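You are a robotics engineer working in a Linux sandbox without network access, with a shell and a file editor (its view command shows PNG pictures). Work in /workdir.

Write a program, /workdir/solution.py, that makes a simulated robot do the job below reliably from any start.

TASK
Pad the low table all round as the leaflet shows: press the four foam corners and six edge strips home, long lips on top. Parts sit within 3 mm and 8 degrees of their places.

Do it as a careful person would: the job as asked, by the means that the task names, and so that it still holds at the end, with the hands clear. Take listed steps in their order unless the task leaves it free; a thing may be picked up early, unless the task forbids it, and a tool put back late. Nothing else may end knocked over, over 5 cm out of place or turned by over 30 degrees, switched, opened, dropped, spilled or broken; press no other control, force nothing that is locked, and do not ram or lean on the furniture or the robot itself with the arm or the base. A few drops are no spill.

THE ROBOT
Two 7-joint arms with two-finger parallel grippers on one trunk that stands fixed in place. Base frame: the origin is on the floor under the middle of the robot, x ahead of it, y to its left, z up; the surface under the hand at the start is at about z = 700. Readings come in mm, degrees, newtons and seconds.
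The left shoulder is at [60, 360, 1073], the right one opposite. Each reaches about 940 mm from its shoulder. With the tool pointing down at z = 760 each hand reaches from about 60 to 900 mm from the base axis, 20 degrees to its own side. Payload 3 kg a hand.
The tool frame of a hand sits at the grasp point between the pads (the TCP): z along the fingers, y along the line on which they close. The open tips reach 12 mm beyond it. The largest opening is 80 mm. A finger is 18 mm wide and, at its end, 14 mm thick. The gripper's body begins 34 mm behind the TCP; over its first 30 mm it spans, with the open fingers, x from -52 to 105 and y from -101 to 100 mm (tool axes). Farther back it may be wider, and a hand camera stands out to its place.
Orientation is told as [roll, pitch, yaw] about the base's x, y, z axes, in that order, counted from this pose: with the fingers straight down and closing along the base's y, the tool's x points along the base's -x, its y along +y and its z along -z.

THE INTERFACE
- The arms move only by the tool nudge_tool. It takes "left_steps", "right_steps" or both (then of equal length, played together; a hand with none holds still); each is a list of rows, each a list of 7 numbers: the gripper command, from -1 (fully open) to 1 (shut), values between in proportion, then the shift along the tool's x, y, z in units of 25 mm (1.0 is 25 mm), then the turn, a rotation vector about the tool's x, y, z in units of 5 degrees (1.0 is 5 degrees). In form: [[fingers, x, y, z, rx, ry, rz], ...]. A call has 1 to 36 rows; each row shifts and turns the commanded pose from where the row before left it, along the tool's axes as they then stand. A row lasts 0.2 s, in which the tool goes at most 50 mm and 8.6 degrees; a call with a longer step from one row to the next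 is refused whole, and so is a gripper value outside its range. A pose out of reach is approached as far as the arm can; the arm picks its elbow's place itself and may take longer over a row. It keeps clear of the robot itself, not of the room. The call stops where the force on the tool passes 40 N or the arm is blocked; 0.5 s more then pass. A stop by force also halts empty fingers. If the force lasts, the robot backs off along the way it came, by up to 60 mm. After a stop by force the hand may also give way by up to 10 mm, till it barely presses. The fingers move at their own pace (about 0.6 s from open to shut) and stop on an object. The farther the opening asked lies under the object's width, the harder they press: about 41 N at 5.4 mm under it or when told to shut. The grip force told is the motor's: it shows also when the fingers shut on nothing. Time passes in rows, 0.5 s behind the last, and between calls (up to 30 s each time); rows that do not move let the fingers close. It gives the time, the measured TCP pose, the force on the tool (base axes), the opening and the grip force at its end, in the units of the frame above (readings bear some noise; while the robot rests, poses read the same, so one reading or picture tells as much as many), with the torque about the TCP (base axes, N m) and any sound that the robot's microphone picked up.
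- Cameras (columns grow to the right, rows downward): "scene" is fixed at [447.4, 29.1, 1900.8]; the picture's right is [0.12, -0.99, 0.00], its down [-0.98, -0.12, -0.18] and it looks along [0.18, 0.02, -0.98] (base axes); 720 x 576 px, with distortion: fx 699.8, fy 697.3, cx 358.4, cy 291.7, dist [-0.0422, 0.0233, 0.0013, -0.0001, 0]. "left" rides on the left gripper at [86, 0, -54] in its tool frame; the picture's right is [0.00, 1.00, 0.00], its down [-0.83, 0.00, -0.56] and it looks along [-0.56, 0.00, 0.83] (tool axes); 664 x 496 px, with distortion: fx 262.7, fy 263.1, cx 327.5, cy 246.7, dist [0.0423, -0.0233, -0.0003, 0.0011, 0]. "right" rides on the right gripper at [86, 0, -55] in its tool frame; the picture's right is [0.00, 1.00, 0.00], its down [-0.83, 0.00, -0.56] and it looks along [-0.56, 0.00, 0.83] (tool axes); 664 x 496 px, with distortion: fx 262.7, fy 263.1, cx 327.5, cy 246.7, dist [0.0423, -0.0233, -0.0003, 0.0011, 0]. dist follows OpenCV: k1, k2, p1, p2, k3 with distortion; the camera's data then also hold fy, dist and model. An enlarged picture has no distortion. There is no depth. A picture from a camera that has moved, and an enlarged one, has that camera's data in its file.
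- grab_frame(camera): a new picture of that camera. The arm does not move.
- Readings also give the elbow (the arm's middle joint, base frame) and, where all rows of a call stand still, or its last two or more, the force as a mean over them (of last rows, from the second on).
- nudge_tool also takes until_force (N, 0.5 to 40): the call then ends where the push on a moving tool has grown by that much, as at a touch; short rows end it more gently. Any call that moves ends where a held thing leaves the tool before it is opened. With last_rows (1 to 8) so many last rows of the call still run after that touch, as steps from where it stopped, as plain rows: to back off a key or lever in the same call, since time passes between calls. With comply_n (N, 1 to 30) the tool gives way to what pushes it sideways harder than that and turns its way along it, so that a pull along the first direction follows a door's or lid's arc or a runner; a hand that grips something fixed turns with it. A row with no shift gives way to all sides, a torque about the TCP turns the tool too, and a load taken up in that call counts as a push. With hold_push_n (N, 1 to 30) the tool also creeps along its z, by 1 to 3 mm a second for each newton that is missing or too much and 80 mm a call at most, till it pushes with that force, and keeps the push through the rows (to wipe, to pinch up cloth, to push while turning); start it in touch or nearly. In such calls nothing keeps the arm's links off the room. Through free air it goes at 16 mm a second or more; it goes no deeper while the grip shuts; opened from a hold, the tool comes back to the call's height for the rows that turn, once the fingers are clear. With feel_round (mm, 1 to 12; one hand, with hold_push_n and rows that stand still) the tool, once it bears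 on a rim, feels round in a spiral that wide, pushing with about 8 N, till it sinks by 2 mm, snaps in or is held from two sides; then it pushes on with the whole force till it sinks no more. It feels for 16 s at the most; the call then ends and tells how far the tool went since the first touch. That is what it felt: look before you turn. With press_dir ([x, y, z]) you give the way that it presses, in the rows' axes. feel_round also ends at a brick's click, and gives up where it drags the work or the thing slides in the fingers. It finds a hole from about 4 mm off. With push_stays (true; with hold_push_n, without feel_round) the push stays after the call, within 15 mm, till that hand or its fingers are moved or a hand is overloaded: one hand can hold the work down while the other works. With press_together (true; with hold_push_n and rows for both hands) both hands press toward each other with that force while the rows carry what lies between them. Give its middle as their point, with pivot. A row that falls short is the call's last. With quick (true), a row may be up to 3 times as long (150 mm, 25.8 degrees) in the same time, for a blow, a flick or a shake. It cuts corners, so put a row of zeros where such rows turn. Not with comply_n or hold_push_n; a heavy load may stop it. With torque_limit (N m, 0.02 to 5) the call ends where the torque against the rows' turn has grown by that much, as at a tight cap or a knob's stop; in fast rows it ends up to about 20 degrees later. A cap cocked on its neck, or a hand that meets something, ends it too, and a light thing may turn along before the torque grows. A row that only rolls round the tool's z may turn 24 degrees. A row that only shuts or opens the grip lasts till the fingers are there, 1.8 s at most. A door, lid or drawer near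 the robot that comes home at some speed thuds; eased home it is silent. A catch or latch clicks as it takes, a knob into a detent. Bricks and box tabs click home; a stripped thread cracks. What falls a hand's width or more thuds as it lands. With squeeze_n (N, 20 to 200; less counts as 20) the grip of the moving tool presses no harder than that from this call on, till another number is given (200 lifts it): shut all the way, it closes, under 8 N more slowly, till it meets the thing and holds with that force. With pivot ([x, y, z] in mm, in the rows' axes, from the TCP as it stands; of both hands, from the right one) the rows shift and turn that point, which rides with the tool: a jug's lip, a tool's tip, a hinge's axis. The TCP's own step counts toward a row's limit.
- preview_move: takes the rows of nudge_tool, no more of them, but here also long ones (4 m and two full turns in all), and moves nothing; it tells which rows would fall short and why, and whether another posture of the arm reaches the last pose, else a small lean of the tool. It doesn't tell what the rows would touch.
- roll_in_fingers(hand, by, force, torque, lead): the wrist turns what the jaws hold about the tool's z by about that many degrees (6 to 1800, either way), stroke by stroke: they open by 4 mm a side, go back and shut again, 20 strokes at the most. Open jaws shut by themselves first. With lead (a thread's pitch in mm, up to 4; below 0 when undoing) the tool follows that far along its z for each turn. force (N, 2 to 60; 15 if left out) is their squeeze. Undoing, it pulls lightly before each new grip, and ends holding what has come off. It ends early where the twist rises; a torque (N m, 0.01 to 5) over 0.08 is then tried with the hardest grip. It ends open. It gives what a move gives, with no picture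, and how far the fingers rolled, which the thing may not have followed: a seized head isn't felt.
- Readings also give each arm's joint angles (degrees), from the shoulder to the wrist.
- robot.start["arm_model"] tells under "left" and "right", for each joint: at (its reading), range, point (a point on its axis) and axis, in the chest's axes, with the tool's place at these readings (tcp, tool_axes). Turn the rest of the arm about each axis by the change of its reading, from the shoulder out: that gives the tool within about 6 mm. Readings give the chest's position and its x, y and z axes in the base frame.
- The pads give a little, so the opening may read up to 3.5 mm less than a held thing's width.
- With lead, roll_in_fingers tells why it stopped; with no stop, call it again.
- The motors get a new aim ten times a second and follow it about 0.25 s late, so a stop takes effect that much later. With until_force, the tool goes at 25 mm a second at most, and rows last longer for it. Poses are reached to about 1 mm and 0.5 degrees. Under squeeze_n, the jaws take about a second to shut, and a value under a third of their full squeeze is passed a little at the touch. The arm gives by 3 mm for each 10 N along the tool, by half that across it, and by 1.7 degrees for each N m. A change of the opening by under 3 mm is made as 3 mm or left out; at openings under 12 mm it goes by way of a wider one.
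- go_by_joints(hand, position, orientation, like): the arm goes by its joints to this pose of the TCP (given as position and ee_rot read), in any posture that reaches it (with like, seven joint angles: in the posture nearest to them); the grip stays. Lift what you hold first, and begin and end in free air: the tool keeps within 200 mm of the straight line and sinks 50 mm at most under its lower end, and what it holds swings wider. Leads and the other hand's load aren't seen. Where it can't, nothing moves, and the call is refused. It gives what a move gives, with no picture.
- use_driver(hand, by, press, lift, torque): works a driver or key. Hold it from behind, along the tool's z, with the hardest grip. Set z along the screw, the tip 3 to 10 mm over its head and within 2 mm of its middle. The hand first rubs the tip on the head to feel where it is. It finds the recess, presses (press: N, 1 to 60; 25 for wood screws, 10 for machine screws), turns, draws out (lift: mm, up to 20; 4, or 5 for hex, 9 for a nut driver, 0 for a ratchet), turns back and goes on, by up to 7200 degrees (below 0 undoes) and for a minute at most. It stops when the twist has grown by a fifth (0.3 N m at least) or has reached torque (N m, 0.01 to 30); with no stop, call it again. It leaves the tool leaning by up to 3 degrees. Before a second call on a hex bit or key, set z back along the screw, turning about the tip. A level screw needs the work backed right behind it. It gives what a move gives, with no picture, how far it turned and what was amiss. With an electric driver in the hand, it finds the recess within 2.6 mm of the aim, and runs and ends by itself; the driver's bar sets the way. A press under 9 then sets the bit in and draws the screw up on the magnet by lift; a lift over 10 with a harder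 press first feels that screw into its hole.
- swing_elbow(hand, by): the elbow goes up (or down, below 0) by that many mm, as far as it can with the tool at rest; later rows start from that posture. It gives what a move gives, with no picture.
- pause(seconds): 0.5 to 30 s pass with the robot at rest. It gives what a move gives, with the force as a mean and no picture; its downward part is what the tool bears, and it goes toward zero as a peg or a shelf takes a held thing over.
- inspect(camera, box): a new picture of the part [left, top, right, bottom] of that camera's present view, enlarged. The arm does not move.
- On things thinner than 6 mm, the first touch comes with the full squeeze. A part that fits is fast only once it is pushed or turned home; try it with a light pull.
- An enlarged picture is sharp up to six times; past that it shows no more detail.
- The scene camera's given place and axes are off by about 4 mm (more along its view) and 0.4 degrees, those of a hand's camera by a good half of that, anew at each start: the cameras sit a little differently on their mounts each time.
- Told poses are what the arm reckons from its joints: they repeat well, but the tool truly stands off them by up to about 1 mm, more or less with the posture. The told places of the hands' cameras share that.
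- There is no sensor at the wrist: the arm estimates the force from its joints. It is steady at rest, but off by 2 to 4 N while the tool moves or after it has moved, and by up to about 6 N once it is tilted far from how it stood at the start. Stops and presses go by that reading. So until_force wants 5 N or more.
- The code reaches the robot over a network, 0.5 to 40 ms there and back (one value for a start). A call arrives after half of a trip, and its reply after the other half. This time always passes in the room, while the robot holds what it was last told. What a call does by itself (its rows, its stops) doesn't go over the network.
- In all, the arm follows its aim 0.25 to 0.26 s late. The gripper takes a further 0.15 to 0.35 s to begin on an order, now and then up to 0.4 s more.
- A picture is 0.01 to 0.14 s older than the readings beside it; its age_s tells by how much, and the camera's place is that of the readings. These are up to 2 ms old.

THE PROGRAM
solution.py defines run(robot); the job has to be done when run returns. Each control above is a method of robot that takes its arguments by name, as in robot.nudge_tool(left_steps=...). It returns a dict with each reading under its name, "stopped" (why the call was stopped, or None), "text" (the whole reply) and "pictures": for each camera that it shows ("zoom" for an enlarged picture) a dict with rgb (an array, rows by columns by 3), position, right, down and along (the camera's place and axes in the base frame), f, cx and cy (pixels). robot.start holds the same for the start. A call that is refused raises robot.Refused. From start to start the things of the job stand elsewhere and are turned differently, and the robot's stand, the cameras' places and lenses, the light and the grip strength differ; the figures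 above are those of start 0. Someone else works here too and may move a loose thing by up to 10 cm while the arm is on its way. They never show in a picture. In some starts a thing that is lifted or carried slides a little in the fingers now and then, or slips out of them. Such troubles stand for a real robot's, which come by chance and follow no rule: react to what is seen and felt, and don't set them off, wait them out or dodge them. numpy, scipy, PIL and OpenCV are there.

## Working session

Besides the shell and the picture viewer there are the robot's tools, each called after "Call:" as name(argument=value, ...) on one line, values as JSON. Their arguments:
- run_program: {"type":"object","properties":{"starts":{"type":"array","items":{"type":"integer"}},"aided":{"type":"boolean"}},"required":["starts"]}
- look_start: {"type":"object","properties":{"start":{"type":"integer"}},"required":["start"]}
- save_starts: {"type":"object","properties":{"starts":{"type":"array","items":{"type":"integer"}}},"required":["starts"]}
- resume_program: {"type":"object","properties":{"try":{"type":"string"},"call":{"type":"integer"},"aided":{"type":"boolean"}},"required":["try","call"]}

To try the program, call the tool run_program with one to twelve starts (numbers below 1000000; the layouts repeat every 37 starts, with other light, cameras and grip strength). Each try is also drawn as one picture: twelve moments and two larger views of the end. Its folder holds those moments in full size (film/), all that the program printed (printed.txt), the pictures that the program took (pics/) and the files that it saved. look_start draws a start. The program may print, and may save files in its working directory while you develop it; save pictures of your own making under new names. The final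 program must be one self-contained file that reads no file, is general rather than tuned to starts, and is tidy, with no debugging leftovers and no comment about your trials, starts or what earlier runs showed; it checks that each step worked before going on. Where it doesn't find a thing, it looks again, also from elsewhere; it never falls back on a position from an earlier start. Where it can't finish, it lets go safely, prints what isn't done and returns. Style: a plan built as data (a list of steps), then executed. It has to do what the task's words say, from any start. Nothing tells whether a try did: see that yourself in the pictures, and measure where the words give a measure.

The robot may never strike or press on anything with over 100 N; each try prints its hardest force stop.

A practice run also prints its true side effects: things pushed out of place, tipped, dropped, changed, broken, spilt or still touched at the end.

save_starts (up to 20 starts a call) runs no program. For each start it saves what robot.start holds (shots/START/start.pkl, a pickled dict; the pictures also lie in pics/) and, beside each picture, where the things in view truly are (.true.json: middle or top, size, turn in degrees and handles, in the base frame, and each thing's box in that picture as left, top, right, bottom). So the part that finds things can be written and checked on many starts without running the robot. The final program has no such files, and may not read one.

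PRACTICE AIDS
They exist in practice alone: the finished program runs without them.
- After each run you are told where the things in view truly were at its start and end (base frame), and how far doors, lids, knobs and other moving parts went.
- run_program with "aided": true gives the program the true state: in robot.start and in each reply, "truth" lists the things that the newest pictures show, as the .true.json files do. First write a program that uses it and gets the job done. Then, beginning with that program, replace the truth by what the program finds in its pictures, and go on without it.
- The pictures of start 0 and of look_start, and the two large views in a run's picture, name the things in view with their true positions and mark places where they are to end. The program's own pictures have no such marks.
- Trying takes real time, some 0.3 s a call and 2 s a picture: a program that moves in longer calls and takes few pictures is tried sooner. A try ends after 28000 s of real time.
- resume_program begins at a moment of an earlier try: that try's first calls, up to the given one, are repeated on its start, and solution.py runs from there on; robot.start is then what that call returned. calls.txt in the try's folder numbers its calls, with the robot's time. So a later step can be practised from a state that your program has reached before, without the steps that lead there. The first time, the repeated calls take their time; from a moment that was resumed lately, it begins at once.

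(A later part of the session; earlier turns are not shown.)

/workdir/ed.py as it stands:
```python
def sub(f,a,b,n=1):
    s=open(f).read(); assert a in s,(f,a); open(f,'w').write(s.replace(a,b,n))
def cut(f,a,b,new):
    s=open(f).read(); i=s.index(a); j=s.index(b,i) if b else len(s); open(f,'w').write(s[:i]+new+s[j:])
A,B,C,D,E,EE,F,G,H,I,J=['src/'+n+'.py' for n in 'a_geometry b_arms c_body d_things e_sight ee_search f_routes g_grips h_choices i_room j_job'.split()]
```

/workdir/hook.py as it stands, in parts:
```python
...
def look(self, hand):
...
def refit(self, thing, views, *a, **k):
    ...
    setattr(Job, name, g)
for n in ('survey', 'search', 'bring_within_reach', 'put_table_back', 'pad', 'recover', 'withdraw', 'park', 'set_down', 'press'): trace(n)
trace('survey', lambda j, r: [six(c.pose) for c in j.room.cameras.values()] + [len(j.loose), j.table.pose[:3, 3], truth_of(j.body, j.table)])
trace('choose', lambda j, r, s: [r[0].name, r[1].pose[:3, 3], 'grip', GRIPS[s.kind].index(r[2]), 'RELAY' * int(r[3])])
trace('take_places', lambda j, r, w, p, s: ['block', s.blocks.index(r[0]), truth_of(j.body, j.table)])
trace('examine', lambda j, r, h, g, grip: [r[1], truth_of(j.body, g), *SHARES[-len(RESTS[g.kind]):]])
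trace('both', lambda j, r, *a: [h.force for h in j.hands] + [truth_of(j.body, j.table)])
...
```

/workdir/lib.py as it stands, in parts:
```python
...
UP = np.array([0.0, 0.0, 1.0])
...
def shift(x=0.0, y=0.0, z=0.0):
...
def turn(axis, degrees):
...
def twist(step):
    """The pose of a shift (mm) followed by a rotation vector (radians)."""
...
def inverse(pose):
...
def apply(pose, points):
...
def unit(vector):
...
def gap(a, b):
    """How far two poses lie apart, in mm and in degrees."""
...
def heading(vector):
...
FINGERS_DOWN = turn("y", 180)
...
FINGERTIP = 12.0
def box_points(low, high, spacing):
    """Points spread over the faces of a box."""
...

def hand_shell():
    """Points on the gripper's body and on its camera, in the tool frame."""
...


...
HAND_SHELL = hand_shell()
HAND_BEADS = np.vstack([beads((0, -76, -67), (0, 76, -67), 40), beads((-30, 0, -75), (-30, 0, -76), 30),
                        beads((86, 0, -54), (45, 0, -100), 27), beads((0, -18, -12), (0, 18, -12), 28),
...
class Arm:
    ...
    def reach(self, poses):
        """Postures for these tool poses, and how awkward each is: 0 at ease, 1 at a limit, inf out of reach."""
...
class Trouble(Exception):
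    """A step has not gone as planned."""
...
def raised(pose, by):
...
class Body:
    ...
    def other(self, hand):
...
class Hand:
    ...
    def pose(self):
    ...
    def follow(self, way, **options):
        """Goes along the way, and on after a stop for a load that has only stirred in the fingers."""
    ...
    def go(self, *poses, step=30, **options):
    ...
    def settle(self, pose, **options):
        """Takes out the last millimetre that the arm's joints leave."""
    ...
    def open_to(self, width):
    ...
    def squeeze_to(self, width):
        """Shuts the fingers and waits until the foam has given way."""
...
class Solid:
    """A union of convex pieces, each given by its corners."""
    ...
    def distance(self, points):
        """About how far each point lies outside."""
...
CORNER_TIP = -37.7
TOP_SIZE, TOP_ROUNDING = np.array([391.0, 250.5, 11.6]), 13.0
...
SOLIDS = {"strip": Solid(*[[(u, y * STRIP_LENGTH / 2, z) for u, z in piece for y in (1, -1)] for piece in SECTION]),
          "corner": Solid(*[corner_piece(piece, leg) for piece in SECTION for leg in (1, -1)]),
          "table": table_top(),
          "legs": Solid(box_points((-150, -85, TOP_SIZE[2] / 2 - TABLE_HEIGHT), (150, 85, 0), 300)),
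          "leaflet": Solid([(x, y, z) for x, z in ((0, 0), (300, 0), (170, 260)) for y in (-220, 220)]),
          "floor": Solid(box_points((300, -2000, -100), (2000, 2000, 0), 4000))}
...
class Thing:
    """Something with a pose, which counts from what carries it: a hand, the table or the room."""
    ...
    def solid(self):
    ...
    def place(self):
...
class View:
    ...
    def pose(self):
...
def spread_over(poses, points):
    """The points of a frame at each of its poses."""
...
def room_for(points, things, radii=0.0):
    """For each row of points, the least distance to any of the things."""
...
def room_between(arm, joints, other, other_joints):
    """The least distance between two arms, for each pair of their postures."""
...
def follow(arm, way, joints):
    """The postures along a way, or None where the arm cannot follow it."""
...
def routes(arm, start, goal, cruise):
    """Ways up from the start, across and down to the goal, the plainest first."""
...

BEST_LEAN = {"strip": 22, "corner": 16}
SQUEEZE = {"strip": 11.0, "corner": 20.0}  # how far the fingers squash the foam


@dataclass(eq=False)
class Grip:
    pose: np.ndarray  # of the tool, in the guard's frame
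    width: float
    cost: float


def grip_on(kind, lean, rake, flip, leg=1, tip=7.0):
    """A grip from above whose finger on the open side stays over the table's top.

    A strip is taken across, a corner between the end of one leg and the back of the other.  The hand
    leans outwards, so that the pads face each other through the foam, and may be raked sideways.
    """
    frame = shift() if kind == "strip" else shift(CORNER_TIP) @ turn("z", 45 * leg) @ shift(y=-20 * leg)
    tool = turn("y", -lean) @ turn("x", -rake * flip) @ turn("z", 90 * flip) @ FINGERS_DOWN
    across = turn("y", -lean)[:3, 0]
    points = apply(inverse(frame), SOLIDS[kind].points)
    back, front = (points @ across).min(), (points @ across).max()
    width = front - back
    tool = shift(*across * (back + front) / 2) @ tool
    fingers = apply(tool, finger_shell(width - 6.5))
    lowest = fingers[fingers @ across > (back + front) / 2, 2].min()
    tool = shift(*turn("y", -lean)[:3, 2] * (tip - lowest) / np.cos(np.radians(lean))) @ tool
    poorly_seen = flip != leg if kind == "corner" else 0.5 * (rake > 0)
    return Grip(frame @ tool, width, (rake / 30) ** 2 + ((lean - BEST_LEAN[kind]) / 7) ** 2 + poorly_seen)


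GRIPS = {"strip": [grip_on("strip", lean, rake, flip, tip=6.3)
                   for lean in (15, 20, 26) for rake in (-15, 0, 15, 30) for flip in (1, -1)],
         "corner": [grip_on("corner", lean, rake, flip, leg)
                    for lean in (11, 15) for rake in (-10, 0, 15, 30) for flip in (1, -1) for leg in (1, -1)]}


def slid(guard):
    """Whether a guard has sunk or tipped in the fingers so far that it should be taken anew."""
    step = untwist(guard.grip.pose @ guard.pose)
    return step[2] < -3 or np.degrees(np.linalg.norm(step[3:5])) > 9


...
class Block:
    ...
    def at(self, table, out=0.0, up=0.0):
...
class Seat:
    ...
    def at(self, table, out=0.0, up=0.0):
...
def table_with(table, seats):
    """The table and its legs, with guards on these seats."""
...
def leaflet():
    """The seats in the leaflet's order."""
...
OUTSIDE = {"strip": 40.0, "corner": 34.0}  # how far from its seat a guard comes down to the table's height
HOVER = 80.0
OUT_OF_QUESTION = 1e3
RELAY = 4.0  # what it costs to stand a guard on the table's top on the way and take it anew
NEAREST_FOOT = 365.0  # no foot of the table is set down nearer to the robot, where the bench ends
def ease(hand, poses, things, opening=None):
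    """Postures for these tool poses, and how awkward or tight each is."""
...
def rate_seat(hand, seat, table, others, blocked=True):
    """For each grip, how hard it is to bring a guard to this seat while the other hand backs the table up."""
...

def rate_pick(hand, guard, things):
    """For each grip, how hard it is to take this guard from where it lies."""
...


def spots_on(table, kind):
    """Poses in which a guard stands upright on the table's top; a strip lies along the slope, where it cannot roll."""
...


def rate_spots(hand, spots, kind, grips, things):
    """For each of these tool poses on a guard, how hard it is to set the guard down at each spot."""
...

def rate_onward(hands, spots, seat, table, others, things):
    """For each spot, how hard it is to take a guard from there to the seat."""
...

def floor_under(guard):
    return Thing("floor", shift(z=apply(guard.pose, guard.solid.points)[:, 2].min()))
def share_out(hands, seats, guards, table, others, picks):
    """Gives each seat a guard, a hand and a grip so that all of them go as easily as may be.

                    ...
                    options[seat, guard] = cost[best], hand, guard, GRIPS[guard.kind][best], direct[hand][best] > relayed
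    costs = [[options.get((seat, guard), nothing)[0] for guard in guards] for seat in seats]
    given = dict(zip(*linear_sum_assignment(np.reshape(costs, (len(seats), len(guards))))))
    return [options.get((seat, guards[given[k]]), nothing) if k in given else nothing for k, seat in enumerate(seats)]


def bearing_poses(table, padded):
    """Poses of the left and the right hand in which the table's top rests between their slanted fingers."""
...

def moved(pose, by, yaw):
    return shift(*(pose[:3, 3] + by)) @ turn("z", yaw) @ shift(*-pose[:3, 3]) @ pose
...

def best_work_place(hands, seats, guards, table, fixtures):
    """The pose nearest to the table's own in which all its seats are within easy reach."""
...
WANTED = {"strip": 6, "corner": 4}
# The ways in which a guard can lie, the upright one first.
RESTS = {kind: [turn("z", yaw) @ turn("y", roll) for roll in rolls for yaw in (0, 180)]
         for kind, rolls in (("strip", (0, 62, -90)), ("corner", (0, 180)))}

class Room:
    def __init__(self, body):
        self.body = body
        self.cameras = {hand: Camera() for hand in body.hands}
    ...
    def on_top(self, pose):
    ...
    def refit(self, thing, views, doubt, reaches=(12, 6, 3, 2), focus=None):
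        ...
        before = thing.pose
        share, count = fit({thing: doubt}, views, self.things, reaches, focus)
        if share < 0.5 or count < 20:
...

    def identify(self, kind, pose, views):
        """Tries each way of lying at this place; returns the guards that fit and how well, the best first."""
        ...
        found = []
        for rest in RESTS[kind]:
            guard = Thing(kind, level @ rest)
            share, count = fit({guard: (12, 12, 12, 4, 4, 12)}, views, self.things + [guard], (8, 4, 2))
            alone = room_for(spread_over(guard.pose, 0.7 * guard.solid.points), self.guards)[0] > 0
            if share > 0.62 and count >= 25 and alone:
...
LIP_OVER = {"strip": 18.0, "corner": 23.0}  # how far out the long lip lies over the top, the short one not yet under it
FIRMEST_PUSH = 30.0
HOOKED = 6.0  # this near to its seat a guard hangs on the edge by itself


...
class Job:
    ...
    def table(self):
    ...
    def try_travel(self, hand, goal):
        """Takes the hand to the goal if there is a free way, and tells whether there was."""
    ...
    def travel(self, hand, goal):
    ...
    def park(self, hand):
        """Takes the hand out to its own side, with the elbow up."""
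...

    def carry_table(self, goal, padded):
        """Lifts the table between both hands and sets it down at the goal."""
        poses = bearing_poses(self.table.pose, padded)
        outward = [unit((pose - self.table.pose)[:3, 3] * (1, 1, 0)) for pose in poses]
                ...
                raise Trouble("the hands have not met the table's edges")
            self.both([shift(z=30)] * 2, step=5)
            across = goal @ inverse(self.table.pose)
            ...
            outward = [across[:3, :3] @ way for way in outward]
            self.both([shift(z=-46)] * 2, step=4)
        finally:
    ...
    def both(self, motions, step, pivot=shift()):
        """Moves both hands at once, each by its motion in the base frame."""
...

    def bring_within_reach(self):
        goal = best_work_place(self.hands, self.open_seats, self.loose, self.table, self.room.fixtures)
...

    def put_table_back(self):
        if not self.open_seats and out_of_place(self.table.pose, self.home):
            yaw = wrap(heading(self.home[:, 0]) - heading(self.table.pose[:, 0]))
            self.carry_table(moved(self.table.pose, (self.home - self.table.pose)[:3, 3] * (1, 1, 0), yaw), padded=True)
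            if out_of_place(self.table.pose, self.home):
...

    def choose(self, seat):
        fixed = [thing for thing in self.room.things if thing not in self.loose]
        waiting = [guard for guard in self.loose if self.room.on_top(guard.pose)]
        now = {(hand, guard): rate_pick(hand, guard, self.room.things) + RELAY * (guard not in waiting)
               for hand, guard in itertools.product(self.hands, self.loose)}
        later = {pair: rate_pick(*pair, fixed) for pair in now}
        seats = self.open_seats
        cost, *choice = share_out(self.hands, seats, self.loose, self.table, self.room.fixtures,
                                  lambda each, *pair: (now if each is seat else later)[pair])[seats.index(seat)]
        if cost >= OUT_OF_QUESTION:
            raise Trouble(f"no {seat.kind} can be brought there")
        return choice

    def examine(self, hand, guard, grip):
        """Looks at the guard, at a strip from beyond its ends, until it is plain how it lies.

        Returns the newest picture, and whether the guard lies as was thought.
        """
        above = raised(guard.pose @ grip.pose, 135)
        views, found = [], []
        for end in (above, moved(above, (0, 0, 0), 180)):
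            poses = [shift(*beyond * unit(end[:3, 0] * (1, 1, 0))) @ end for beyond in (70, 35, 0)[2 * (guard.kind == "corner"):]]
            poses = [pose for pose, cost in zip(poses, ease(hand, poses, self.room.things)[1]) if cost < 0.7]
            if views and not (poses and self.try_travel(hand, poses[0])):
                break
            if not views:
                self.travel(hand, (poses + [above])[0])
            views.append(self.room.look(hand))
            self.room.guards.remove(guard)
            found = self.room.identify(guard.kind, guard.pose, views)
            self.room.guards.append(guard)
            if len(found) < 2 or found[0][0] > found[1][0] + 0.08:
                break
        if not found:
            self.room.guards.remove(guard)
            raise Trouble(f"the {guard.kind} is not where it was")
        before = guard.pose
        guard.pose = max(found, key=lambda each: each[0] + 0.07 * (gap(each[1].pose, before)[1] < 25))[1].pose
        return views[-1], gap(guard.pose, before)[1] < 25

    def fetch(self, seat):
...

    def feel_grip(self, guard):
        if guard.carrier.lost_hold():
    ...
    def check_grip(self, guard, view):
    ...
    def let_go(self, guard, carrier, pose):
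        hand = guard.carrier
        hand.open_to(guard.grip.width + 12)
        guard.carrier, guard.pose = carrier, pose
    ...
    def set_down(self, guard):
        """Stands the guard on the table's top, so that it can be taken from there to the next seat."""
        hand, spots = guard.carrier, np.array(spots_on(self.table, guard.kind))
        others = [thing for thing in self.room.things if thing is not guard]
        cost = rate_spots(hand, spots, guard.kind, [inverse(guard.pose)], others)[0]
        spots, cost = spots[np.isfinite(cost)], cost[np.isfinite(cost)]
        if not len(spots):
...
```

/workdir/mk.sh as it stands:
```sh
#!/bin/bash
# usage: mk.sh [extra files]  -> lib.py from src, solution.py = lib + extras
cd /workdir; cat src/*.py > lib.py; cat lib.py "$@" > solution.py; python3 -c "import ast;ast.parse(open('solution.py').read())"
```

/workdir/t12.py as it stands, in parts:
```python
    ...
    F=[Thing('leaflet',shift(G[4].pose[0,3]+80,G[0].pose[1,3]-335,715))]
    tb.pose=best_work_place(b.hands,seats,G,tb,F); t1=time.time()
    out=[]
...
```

View /workdir/pics/a.png

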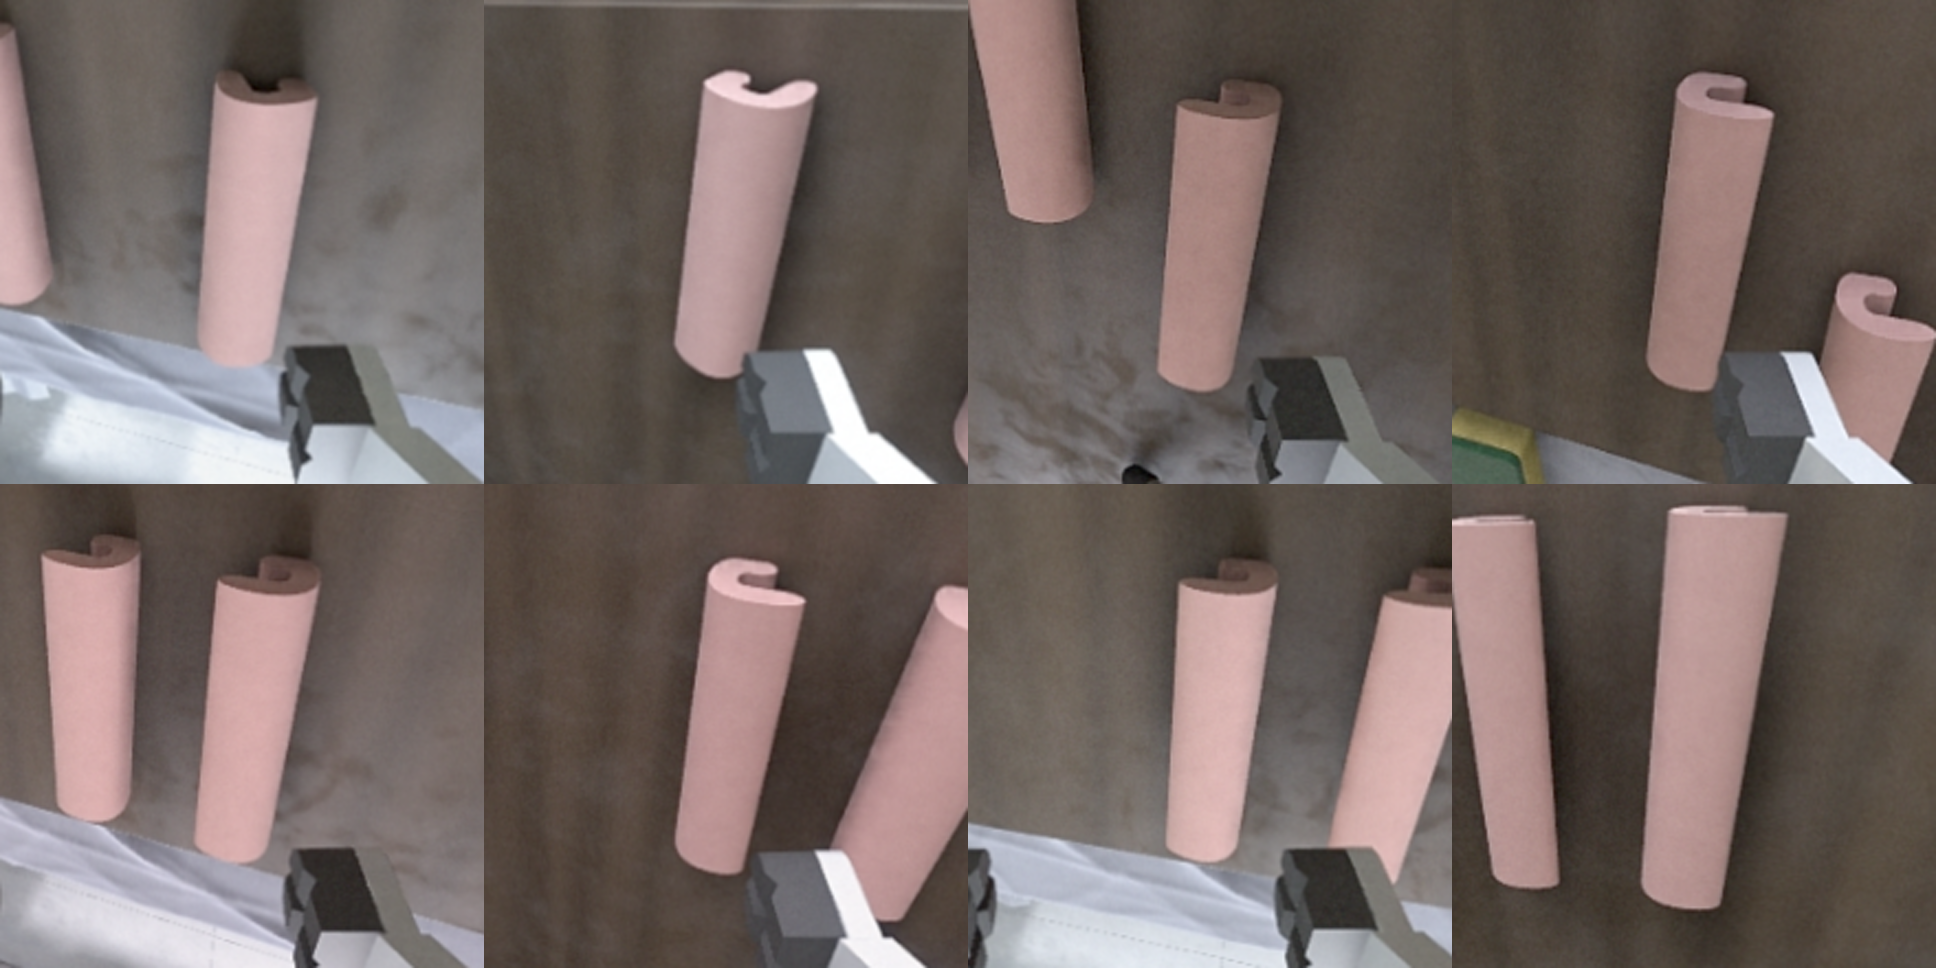

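```bash
cd /workdir; cp -r src src_030; cat > e6.py <<'E'
from ed import *
# --- hand shapes
cut(B,"def hand_shell():","HAND_BEADS",'''def finger_pieces(opening):
    """Points on the boxes that make up both fingers, in the tool frame."""
    half = opening / 2
    finger = [box_points((-9, half, -6), (9, half + 14, FINGERTIP), 9),
              box_points((-10, half + 8, -34), (10, half + 26, -20), 10)]
    return finger + [piece * (1, -1, 1) for piece in finger]


def finger_shell(opening):
    return np.vstack(finger_pieces(opening))


# Points on the boxes that make up the gripper's body and its camera, in the tool frame.
HAND_PIECES = [box_points((-14, -102, -60), (14, 102, -34), 15), box_points((-31, -102, -100), (31, 102, -60), 21),
               box_points((-52, -16, -100), (-31, 16, -50), 17), box_points((68, -16, -76), (105, 16, -34), 15),
               box_points((31, -10, -115), (70, 10, -65), 20)]
HAND_SHELL = np.vstack(HAND_PIECES)
''')
# --- grips
cut(G,"BEST_LEAN =","def slid(",'''BEST_LEAN = {"strip": 22, "corner": 16}
SQUEEZE = {"strip": 19.0, "corner": 27.0}  # how far the fingers squash the foam
ROLLS = {"strip": (0, 64, -86, -170), "corner": (0, 180)}  # the ways in which a guard can lie, upright first


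@dataclass(eq=False)
class Grip:
    pose: np.ndarray  # of the tool, in the guard's frame
    width: float
    cost: float

    @property
    def opening(self):
        return min(80.0, self.width + 14)


def leg_frame(leg):
    """The frame of a corner's leg, with x towards its end."""
    return shift(CORNER_TIP) @ turn("z", 45 * leg) @ shift(y=-20 * leg)


def grip_along_x(kind, frame, lean, rake, flip, tip=None):
    """A grip from above in this frame of the guard; the hand leans against x and is raked sideways.

    The finger on the x side ends at the height tip; without one, the fingers reach almost to the ground.
    """
    across, _, backward = turn("y", -lean)[:3, :3].T
    points = apply(inverse(frame), SOLIDS[kind].points)
    back, front = (points @ across).min(), (points @ across).max()
    tool = turn("y", -lean) @ turn("x", -rake * flip) @ turn("z", 90 * flip) @ FINGERS_DOWN
    tool = shift(*across * (back + front) / 2) @ tool
    if tip is None:
        rise = points[:, 2].min() + 5 - apply(tool, finger_shell(front - back + 14))[:, 2].min()
    else:
        fingers = apply(tool, finger_shell(front - back - 6.5))
        rise = tip - fingers[fingers @ across > (back + front) / 2, 2].min()
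    return frame @ shift(*backward * rise / backward[2]) @ tool, front - back


def grips_on(kind):
    """Grips in which a guard can be pushed home: the finger on the open side stays over the table's top.

    A strip is taken across, a corner between the end of one leg and the back of the other.
    The hand leans outwards, so that the pads face each other through the foam.
    """
    if kind == "strip":
        options = itertools.product((15, 20, 26), (-15, 0, 15, 30), (1, -1), [0])
    else:
        options = itertools.product((11, 15), (-10, 0, 15, 30), (1, -1), (1, -1))
    for lean, rake, flip, leg in options:
        frame, tip, poorly_seen = (leg_frame(leg), 7.0, flip != leg) if leg else (shift(), 6.3, 0.5 * (rake > 0))
        cost = (rake / 30) ** 2 + ((lean - BEST_LEAN[kind]) / 7) ** 2 + poorly_seen
        yield Grip(*grip_along_x(kind, frame, lean, rake, flip, tip), cost)


def holds_on(kind):
    """Grips that only serve to lift a guard which has tipped over or lies in a tight place."""
    if kind == "strip":
        frames = [shift(y=along) @ turn("y", -roll) for roll in ROLLS[kind] for along in (0, -44, 44)]
    else:
        frames = [leg_frame(leg) @ turn("x", roll) for roll in ROLLS[kind] for leg in (1, -1)]
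    for frame, lean, rake, flip in itertools.product(frames, (-14, 0, 14), (-15, 0, 15, 30, 45), (1, -1)):
        yield Grip(*grip_along_x(kind, frame, lean, rake, flip), (rake / 40) ** 2 + (lean / 25) ** 2)


GRIPS = {kind: list(grips_on(kind)) for kind in ROLLS}
HOLDS = {kind: list(holds_on(kind)) for kind in ROLLS}


''')
# --- choices
cut(H,"def rate_pick(hand, guard, things):","def spots_on(",'''def rate_pick(hand, guard, things, grips=None):
    """For each grip, how hard it is to take this guard from where it lies."""
    grips = grips or GRIPS[guard.kind]
    things = [thing for thing in things if thing is not guard]
    lifted = spread_over([raised(guard.pose, height) for height in range(50, 160, 10)], guard.solid.points)
    tools = guard.pose @ np.array([grip.pose for grip in grips])
    usable = (tools[:, 2, 2] < -0.65) & (room_for(lifted, things).min() > 6)
    cost = np.where(usable, [grip.cost for grip in grips], np.inf)
    if usable.any():
        poses = [raised(tool, height) for tool in tools[usable] for height in (0, 45, 90, 135)]
        opening = np.median([grip.opening for grip, use in zip(grips, usable) if use])
        cost[usable] += ease(hand, poses, things + [floor_under(guard)], opening)[1].reshape(-1, 4).max(axis=1)
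    return cost


''')
sub(H,"def floor_under(guard):",'''def plan_handover(giver, hold, kind, table, things):
    """How the other hand can take a guard from the giver: the cost, the guard's pose over the table and the grip."""
    taker, opening = giver.body.other(giver), hold.opening
    shape = Solid(*HAND_PIECES, *finger_pieces(opening), *finger_pieces(hold.width - SQUEEZE[kind]))
    options = []
    for grip in GRIPS[kind]:
        approach = [inverse(hold.pose) @ grip.pose @ shift(z=-back) for back in (0, 20, 45)]
        room = shape.distance(spread_over(approach, np.vstack([HAND_SHELL, finger_shell(grip.opening)]))).min()
        if room > 5:
            apart = (grip.pose - hold.pose)[:3, 2] * giver.arm.side
            across = twist(np.r_[0, 0, 0, Rotation.align_vectors([(0, 1, 0)], [apart])[0].as_rotvec()])
            options += [(grip.cost / 2 + (max(15 - room, 0) / 8) ** 2,
                         shift(540, 0, table.pose[2, 3] + 190) @ turn("z", yaw) @ turn("y", pitch) @ across, grip)
                        for yaw in (0, -25, 25) for pitch in range(0, 360, 30)]
    if not options:
        return np.inf, None, None
    cost, meetings, grips = map(np.array, zip(*options))
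    tools = meetings @ np.array([grip.pose for grip in grips])
    giving, giver_cost = ease(giver, meetings @ hold.pose, things)
    waiting, taker_cost = ease(taker, tools @ shift(z=-STAND_OFF), things)
    cost = cost + giver_cost + np.maximum(taker_cost, ease(taker, tools, things)[1])
    for k in np.argsort(cost):
        if np.isinf(cost[k]) or room_between(giver.arm, giving[k], taker.arm, waiting[k])[0, 0] > 15:
            return cost[k], meetings[k], grips[k]
    return np.inf, None, None


def best_hold(hands, guard, table, things):
    """The hand and the hold with which a guard can best be lifted and then stood on the table, or None."""
    holds, others = HOLDS[guard.kind], [thing for thing in things if thing is not guard]
    options = [(cost, hand, hold) for hand in hands
               for cost, hold in zip(rate_pick(hand, guard, things, holds), holds) if np.isfinite(cost)]
    best = np.inf, None
    for cost, hand, hold in sorted(options, key=lambda each: each[0]):
        if cost > best[0] - 1.5:
            break
        onward = rate_spots(hand, spots_on(table, guard.kind), guard.kind, hold.pose, others).min()
        if np.isinf(onward):
            onward = plan_handover(hand, hold, guard.kind, table, others)[0]
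        best = min(best, (cost + onward, (hand, hold)), key=lambda each: each[0])
    return best[1]


def floor_under(guard):''')
cut(H,"def rate_spots(","def rate_onward(",'''def rate_spots(hand, spots, kind, tool, things):
    """How hard it is to set a guard down at each spot, with the tool at this pose on it."""
    taken = room_for(spread_over(spots, SOLIDS[kind].points), [thing for thing in things if thing.colour == "pink"]) < 25
    poses = [raised(spot @ tool, height) for spot in spots for height in (0, 60)]
    return ease(hand, poses, things)[1].reshape(-1, 2).max(axis=1) + np.where(taken, np.inf, 0)


''')
sub(H,"HOVER = 80.0\n","HOVER = 80.0\nSTAND_OFF = 110.0  # how far from a guard the hand waits that is to take it over\n")
cut(H,"    costs = [[options.get(","    return [options.get((seat, guards[given",'''    costs = np.reshape([options.get((seat, guard), nothing)[0] for seat in seats for guard in guards], (len(seats), -1))
    costs[0] -= OUT_OF_QUESTION * (costs[0] < OUT_OF_QUESTION)
    given = dict(zip(*linear_sum_assignment(costs)))
''')
sub(H,"so that all of them go as easily as may be.","so that all go as easily as may be, above all the first.")
cut(H,"def bearing_poses(","def moved(",'''def bearing_poses(table, filled):
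    """Poses of the left and the right hand in which the table's top rests between their slanted fingers."""
    quarter = max(range(4), key=lambda k: (table @ turn("z", 90 * k))[1, 0])
    fingers = np.array([(0, -42, 0), (0, 42, 0)])
    for half_turn in (0, 180):
        side = turn("z", 90 * quarter + half_turn) @ shift(TOP_SIZE[quarter % 2] / 2)
        padded = room_for(apply(side, fingers)[:, None], [Thing(seat.kind, seat.pose) for seat in filled]) < 8
        rims = fingers + np.where(padded[:, None], (8.5, 0, -9.6), (-3.5, 0, -TOP_SIZE[2] / 2))
        rim = twist(np.r_[rims.mean(axis=0), np.cross((0, 1, 0), unit(rims[1] - rims[0]))])
        yield table @ side @ rim @ turn("y", 25) @ turn("z", 180) @ FINGERS_DOWN @ shift(9, 0, 2)


''')
cut(H,"def best_work_place(",None,'''def rate_all_picks(hands, guard, things):
    """rate_pick for both hands; where no grip fits but a hold does, every grip is to be had at a price."""
    costs = {(hand, guard): rate_pick(hand, guard, things) for hand in hands}
    if np.isinf(list(costs.values())).all():
        price = RELAY + min(rate_pick(hand, guard, things, HOLDS[guard.kind]).min() for hand in hands)
        costs = {pair: np.full(len(cost), price) for pair, cost in costs.items()}
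    return costs


def best_work_place(hands, seats, guards, table, fixtures, asides):
    """The pose nearest to the table's own in which these seats and the guards are within easy reach."""
    def bother(move):
        length, yaw = np.hypot(*move[:2]), move[2]
        return 0.3 * any(move) + 0.4 * (length > 45) + (length / 250) ** 2 + (yaw / 70) ** 2

    moves = itertools.product((0, -35, -65, -95, -125, -155, 45), {0, *asides}, (0, 12, -12, 23, -23))
    best = np.inf, table.pose
    for move in sorted(moves, key=bother):
        if bother(move) >= best[0]:
            break
        there = Thing("table", moved(table.pose, (*move[:2], 0), move[2]))
        things = table_with(there, seats[-1].earlier) + fixtures
        total = bother(move)
        if any(move):
            crowded = any(room_for(spread_over(guard.pose, guard.solid.points), things)[0] < 25 for guard in guards)
            if crowded or apply(there.pose, SOLIDS["legs"].points)[:, 0].min() < NEAREST_FOOT:
                continue
            total += sum(ease(hand, pose, fixtures)[1][0] / 4 for hand, pose in zip(hands, bearing_poses(there.pose, [])))
        far = max((seat for seat in seats if seat.kind == "strip"), key=lambda seat: seat.at(there)[0, 3])
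        if total + min(rate_seat(hand, far, there, fixtures, blocked=False).min() for hand in hands) - 0.9 >= best[0]:
            continue
        picks = {pair: cost for guard in guards for pair, cost in rate_all_picks(hands, guard, things).items()}
        costs = [cost for cost, *_ in share_out(hands, seats, guards, there, fixtures, lambda _, *pair: picks[pair])]
        total += np.linalg.norm(np.clip(np.subtract(costs, 1.0), 0, 20))
        best = min(best, (total, there.pose), key=lambda each: each[0])
    return best[1]
''')
# --- room
cut(I,"# The ways in which a guard can lie","\n\nclass Room","")
cut(I,"        for rest in RESTS[kind]:","            share, count",'''        for roll, yaw in itertools.product(ROLLS[kind], (0, 180)):
            guard = Thing(kind, level @ turn("z", yaw) @ turn("y", roll))
''')
# --- job
sub(J,"    def carry_table(self, goal, padded):","    def carry_table(self, goal):")
sub(J,"poses = bearing_poses(self.table.pose, padded)","poses = list(bearing_poses(self.table.pose, self.filled))")
sub(J,"self.both([shift(z=30)] * 2, step=5)","self.both([shift(z=55)] * 2, step=5)")
sub(J,"self.both([shift(z=-46)] * 2, step=4)","self.both([shift(z=-71)] * 2, step=4)")
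sub(J,", yaw), padded=True)",", yaw))")
cut(J,"    def bring_within_reach(self):","    def put_table_back",'''    def move_table(self, asides):
        """Carries the table to where the work goes best, and tells whether that is a new place."""
        guards = [guard for guard in self.loose if not self.room.on_top(guard.pose)]
        goal = best_work_place(self.hands, self.open_seats, guards, self.table, self.room.fixtures, asides)
        elsewhere = max(gap(goal, self.table.pose)) > 1
        if elsewhere:
            self.carry_table(goal)
        return elsewhere

    def bring_within_reach(self):
        sides = [guard.pose[1, 3] for guard in self.loose]
        off_centre = 0.4 * (min(sides) + max(sides)) - self.table.pose[1, 3]
        self.move_table([off_centre * (abs(off_centre) > 25)])

''')
cut(J,"    def choose(self, seat):","    def feel_grip",'''    def choose(self, seat):
        """The hand, the guard and the grip for this seat, and whether the guard is set down on the way; or None."""
        fixed = [thing for thing in self.room.things if thing not in self.loose]
        now = {(hand, guard): rate_pick(hand, guard, self.room.things) + RELAY * (not self.room.on_top(guard.pose))
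               for hand, guard in itertools.product(self.hands, self.loose)}
        later = {pair: rate_pick(*pair, fixed) for pair in now}
        cost, *choice = share_out(self.hands, self.open_seats, self.loose, self.table, self.room.fixtures,
                                  lambda each, *pair: (now if each is seat else later)[pair])[0]
        if cost < OUT_OF_QUESTION:
            return choice
        for guard in self.loose:
            if guard.kind == seat.kind and all(np.isinf(now[hand, guard]).all() for hand in self.hands):
                found = best_hold(self.hands, guard, self.table, self.room.things)
                if found:
                    return found[0], guard, found[1], True
        return None

    def close_ups(self, hand, guard, grip):
        """Pictures of the guard from the camera's side of the grip, and then from the opposite side."""
        tool, strip = guard.pose @ grip.pose, guard.kind == "strip"
        options = list(itertools.product((70, 35, 0)[2 * (not strip):], (0, 20, -20), (0, 25)))
        for yaw in heading(tool[:, 1]) + np.array([-90, 90]):
            poses = [shift(*guard.pose[:3, 3] + 145 * UP) @ turn("z", yaw) @ shift(-beyond) @ turn("x", lean)
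                     @ turn("y", pitch) @ FINGERS_DOWN for beyond, lean, pitch in options]
            poses = [pose for pose, cost in zip(poses, ease(hand, poses, self.room.things, 80)[1]) if cost < 0.7]
            if poses and self.try_travel(hand, poses[0]):
                yield self.room.look(hand)

    def examine(self, hand, guard, grip):
        """Looks at the guard until it is plain how it lies; returns a picture, and whether it lies as was thought."""
        above = raised(guard.pose @ grip.pose, 135)
        self.travel(hand, above)
        views, found = [], []
        for view in itertools.chain(self.close_ups(hand, guard, grip), [None]):
            if view is None and views:
                break
            views.append(view or self.room.look(hand))
            fits = self.room.identify(guard.kind, guard.pose, views[-1:], instead_of=guard)
            found += fits
            if fits and fits[0][0] > PLAIN[guard.kind] and all(fits[0][0] > share + 0.08 for share, _ in fits[1:]):
                break
        if not found:
            self.room.guards.remove(guard)
            raise Trouble(f"the {guard.kind} is not where it was")
        before = guard.pose
        guard.pose = max(found, key=lambda each: each[0] + 0.04 * (gap(each[1].pose, before)[1] < 25))[1].pose
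        return views[0], gap(guard.pose, before)[1] < 25

    def fetch(self, seat):
        """Lifts a guard for this seat; returns it, and whether it has to be set down on the way."""
        for _ in range(6):
            choice = self.choose(seat)
            if choice:
                hand, guard, grip, relayed = choice
                hand.asked = grip.opening
                view, as_thought = self.examine(hand, guard, grip)
                if as_thought:
                    self.pick(hand, guard, grip, view)
                    return guard, relayed
            elif not (any(guard.kind == seat.kind for guard in self.loose) and self.move_table((-45, 45, -100, 100, -170, 170))):
                break
        raise Trouble(f"no {seat.kind} can be brought there")

    def pick(self, hand, guard, grip, view):
        if gap(hand.pose, guard.pose @ grip.pose)[1] > 45:
            self.travel(hand, raised(guard.pose @ grip.pose, 135))
        self.move(hand, raised(guard.pose @ grip.pose, 135), raised(guard.pose @ grip.pose, 35))
        if not self.room.refit(guard, [view, self.room.look(hand)], (8, 8, 8, 1.5, 1.5, 6)):
            self.room.guards.remove(guard)
            raise Trouble(f"the {guard.kind} is not where it was")
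        self.close_on(hand, guard, grip, raised(guard.pose @ grip.pose, 22))
        guard.carrier, guard.pose, guard.grip = hand, inverse(grip.pose), grip
        self.move(hand, raised(hand.pose, 20), step=5)
        self.move(hand, raised(hand.pose, 70))
        self.feel_grip(guard)

    def close_on(self, hand, guard, grip, near):
        goal = guard.place @ grip.pose
        if hand.go(near, goal, step=5, until_force=10):
            hand.settle(goal, until_force=10)
        if gap(hand.pose, goal)[0] > 3:
            hand.go(near, step=5)
            raise Trouble(f"the fingers do not get round the {guard.kind}")
        hand.squeeze_to(grip.width - SQUEEZE[guard.kind])

    def hand_over(self, guard, others):
        """Gives a guard to the other hand, which takes it by the long lip."""
        giver, taker = guard.carrier, self.body.other(guard.carrier)
        cost, meeting, grip = plan_handover(giver, guard.grip, guard.kind, self.table, others)
        if np.isinf(cost):
            raise Trouble(f"the {guard.kind} cannot be turned upright")
        taker.asked = grip.opening
        self.park(taker)
        self.travel(giver, meeting @ inverse(guard.pose))
        self.check_grip(guard, self.room.look(giver))
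        self.travel(taker, guard.place @ grip.pose @ shift(z=-STAND_OFF))
        views = [self.room.look(taker)]
        self.move(taker, guard.place @ grip.pose @ shift(z=-50), step=12)
        if not self.room.refit(guard, views + [self.room.look(taker)], (3, 3, 3, 4, 4, 4), (20, 10, 5, 3, 2)):
            raise Trouble(f"the {guard.kind} is not seen in the fingers")
        self.close_on(taker, guard, grip, guard.place @ grip.pose @ shift(z=-35))
        giver.open_to(guard.grip.opening)
        guard.carrier, guard.pose, guard.grip = taker, inverse(grip.pose), grip
        taker.squeeze_to(taker.asked)
        self.move(giver, giver.pose @ shift(z=-STAND_OFF), step=10)
        self.park(giver)
        self.check_grip(guard, self.room.look(taker))

''')
sub(J,"FIRMEST_PUSH = 30.0\n",'FIRMEST_PUSH = 30.0\nPLAIN = {"strip": 0.96, "corner": 0.8}  # the share of its outline that fits when it is plain how a guard lies\n')
cut(J,"        hand, spots = guard.carrier, np.array(spots_on","        spots, cost = spots[np.isfinite",'''        spots = np.array(spots_on(self.table, guard.kind))
        others = [thing for thing in self.room.things if thing is not guard]
        if np.isinf(rate_spots(guard.carrier, spots, guard.kind, inverse(guard.pose), others)).all():
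            self.hand_over(guard, others)
        hand = guard.carrier
        cost = rate_spots(hand, spots, guard.kind, inverse(guard.pose), others)
''')
sub(J,"hand.open_to(guard.grip.width + 12)","hand.open_to(guard.grip.opening)")
cut(I,"    def identify(self","        level =",'''    def identify(self, kind, pose, views, instead_of=None):
        """Tries each way of lying at this place; returns the guards that fit and how well, the best first."""
        others = [thing for thing in self.things if thing is not instead_of]
''')
sub(I,"views, self.things + [guard], (8, 4, 2))","views, others + [guard], (8, 4, 2))")
sub(I,"0.7 * guard.solid.points), self.guards)[0] > 0","0.7 * guard.solid.points), [each for each in others if each in self.guards])[0] > 0")
sub('hook.py',"lambda j, r, s: [r[0].name, r[1].pose[:3, 3], 'grip', GRIPS[s.kind].index(r[2]), 'RELAY' * int(r[3])]","lambda j, r, s: r and [r[0].name, r[1].pose[:3, 3], 'grip', (GRIPS[s.kind] + HOLDS[s.kind]).index(r[2]), 'RELAY' * int(r[3])] or ['NONE']")
sub('hook.py',"SHARES[-len(RESTS[g.kind]):]","SHARES[-2 * len(ROLLS[g.kind]):]")
sub('hook.py',"'set_down', 'press')","'set_down', 'press', 'hand_over', 'move_table', 'carry_table')")
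sub('t12.py',"best_work_place(b.hands,seats,G,tb,F)","best_work_place(b.hands,seats,G,tb,F,[(lambda o:o*(abs(o)>25))(0.4*(G[7].pose[1,3]+G[9].pose[1,3])-tb.pose[1,3])])")
E
python3 e6.py; ./mk.sh hook.py; cat > t34.py <<'E'
from off import *
import time,sys
np.set_printoptions(precision=1,suppress=True,linewidth=200)
tb,G,b=layout(12); tb.pose=moved(tb.pose,(-35,-20,0),12); seats=leaflet()
F=[Thing('leaflet',shift(G[4].pose[0,3]+80,G[0].pose[1,3]-335,715))]; T=table_with(tb,seats[:8])+F
rng=np.random.default_rng(int(sys.argv[1]))
for kind in ('strip','corner'):
  for roll in ROLLS[kind][1:]:
    for k in range(4):
        side=rng.choice([1,-1]); p=shift(rng.uniform(450,800),130+side*rng.uniform(260,400),732)@turn('z',rng.uniform(0,360))@turn('y',roll)
        g=Thing(kind,p); t0=time.time(); f=best_hold(b.hands,g,tb,T+[g]); t1=time.time()
        if not f: print(kind,roll,p[:2,3],round(heading(p[:,1])),'NONE',round(t1-t0)); continue
        h,hold=f; c,m,grip=plan_handover(h,hold,kind,tb,T)
        out=[kind,roll,p[:2,3],round(heading(p[:,1])),h.name,HOLDS[kind].index(hold),f'{c:.1f}',round(t1-t0),'s']
        if m is not None:
            o=b.other(h); out+=[GRIPS[kind].index(grip),(m@hold.pose)[:3,2],(m@grip.pose)[:3,2]]
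            for hand,goal in ((h,m@hold.pose),(o,m@grip.pose@shift(z=-STAND_OFF))):
                start=raised(p@hold.pose,90) if hand is h else shift(560,500*hand.arm.side,1080)@turn('z',-65*hand.arm.side)@FINGERS_DOWN
                J=hand.arm.reach(start)[0][0]
                out.append([k for k,w in enumerate(routes(hand.arm,start,goal,940)) if follow(hand.arm,[start]+w,J) is not None][:2])
        print(*out,flush=True)
E
(python3 t34.py 1 > o1.txt 2>&1 & python3 t34.py 2 > o2.txt 2>&1; wait); cat o1.txt o2.txt
```

```text
strip 64 [782.7 410.2] 72 NONE 4
strip 64 [ 559.1 -189.3] 28 NONE 12
strip 64 [642.4 393.9] 1 NONE 5
strip 64 [638.4 436.2] 14 NONE 5
strip -86 [608.7 408.8] -125 left 222 1.0 1 s 17 [-0.7 -0.6 -0.4] [-0.   0.9 -0.4] [0, 2] [0, 2]
strip -86 [521.2 426.7] 0 left 252 0.9 1 s 15 [-0.6 -0.8 -0.1] [-0.6  0.8 -0.1] [0, 2] [0, 2]
strip -86 [619.8 527.3] 76 left 222 1.0 1 s 17 [-0.7 -0.6 -0.4] [-0.   0.9 -0.4] [1, 3] [0, 2]
strip -86 [703.7 465.8] -170 left 223 0.9 1 s 14 [-0.7 -0.6 -0.5] [ 0.   0.9 -0.5] [0, 2] [0, 2]
strip -170 [ 789.5 -202.2] 132 right 342 0.0 2 s 11 [0.1 1.  0. ] [ 0.1 -1.   0. ] [4, 7] [0, 2]
strip -170 [668.2 498.7] -49 left 312 0.0 2 s 11 [-0.1 -1.  -0. ] [-0.1  1.  -0. ] [0, 2] [0, 2]
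strip -170 [ 463.9 -204. ] -105 left 312 0.0 2 s 11 [-0.1 -1.  -0. ] [-0.1  1.  -0. ] [1, 3] [0, 2]
strip -170 [ 471.8 -219.8] 37 left 313 0.0 2 s 11 [-0.1 -1.   0. ] [-0.1  1.   0. ] [0, 2] [0, 2]
corner 180 [541.  507.6] -87 left 72 0.0 1 s 23 [ 0.1 -1.   0. ] [0.1 1.  0. ] [0, 2] [0, 2]
corner 180 [ 628.8 -235.4] 143 right 73 0.0 1 s 23 [-0.1  1.  -0. ] [-0.1 -1.  -0. ] [0, 2] [0, 2]
corner 180 [ 689.2 -240.2] 159 right 72 0.0 1 s 23 [ 0.   1.  -0.1] [ 0.  -1.  -0.1] [0, 2] [0, 2]
corner 180 [ 730.8 -156.8] 119 right 73 0.0 1 s 23 [-0.1  1.  -0. ] [-0.1 -1.  -0. ] [0, 2] [0, 2]
strip 64 [ 554.5 -244. ] 123 NONE 9
strip 64 [660. 492.] 158 NONE 5
strip 64 [ 546.2 -222. ] -68 NONE 10
strip 64 [502.5 450.6] -29 NONE 4
strip -86 [ 671.6 -265.4] -24 right 222 1.0 1 s 17 [-0.7  0.6 -0.4] [ 0.  -0.9 -0.4] [0, 2] [0, 2]
strip -86 [587.1 416.2] -145 left 222 1.0 1 s 17 [-0.7 -0.6 -0.4] [-0.   0.9 -0.4] [0, 2] [0, 2]
strip -86 [ 761.9 -238.6] -155 right 253 1.0 1 s 16 [-0.7  0.6 -0.4] [-0.  -0.9 -0.4] [0, 2] [0, 2]
strip -86 [ 773.5 -195.9] -20 right 222 1.0 1 s 17 [-0.7  0.6 -0.4] [ 0.  -0.9 -0.4] [0, 2] [0, 2]
strip -170 [ 486.6 -158.3] 48 left 313 0.0 2 s 11 [-0.1 -1.   0. ] [-0.1  1.   0. ] [0, 2] [0, 2]
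strip -170 [687.9 508.9] -38 left 312 0.0 2 s 11 [-0.1 -1.  -0. ] [-0.1  1.  -0. ] [0, 2] [0, 2]
strip -170 [630.8 473.1] 40 left 312 0.0 2 s 11 [-0.1 -1.  -0. ] [-0.1  1.  -0. ] [0, 2] [0, 2]
strip -170 [603.4 514.9] -49 left 312 0.0 2 s 11 [-0.1 -1.  -0. ] [-0.1  1.  -0. ] [0, 2] [0, 2]
corner 180 [624.3 487. ] -148 left 72 0.0 1 s 23 [ 0.1 -1.   0. ] [0.1 1.  0. ] [0, 2] [0, 2]
corner 180 [ 633.  -160.3] 126 right 73 0.0 1 s 23 [-0.1  1.  -0. ] [-0.1 -1.  -0. ] [0, 2] [0, 2]
corner 180 [ 695.7 -193.9] 53 right 72 0.0 1 s 23 [ 0.   1.  -0.1] [ 0.  -1.  -0.1] [1, 3] [0, 2]
corner 180 [742.3 443.9] 81 left 72 0.0 1 s 23 [ 0.1 -1.   0. ] [0.1 1.  0. ] [0, 2] [0, 2]
```

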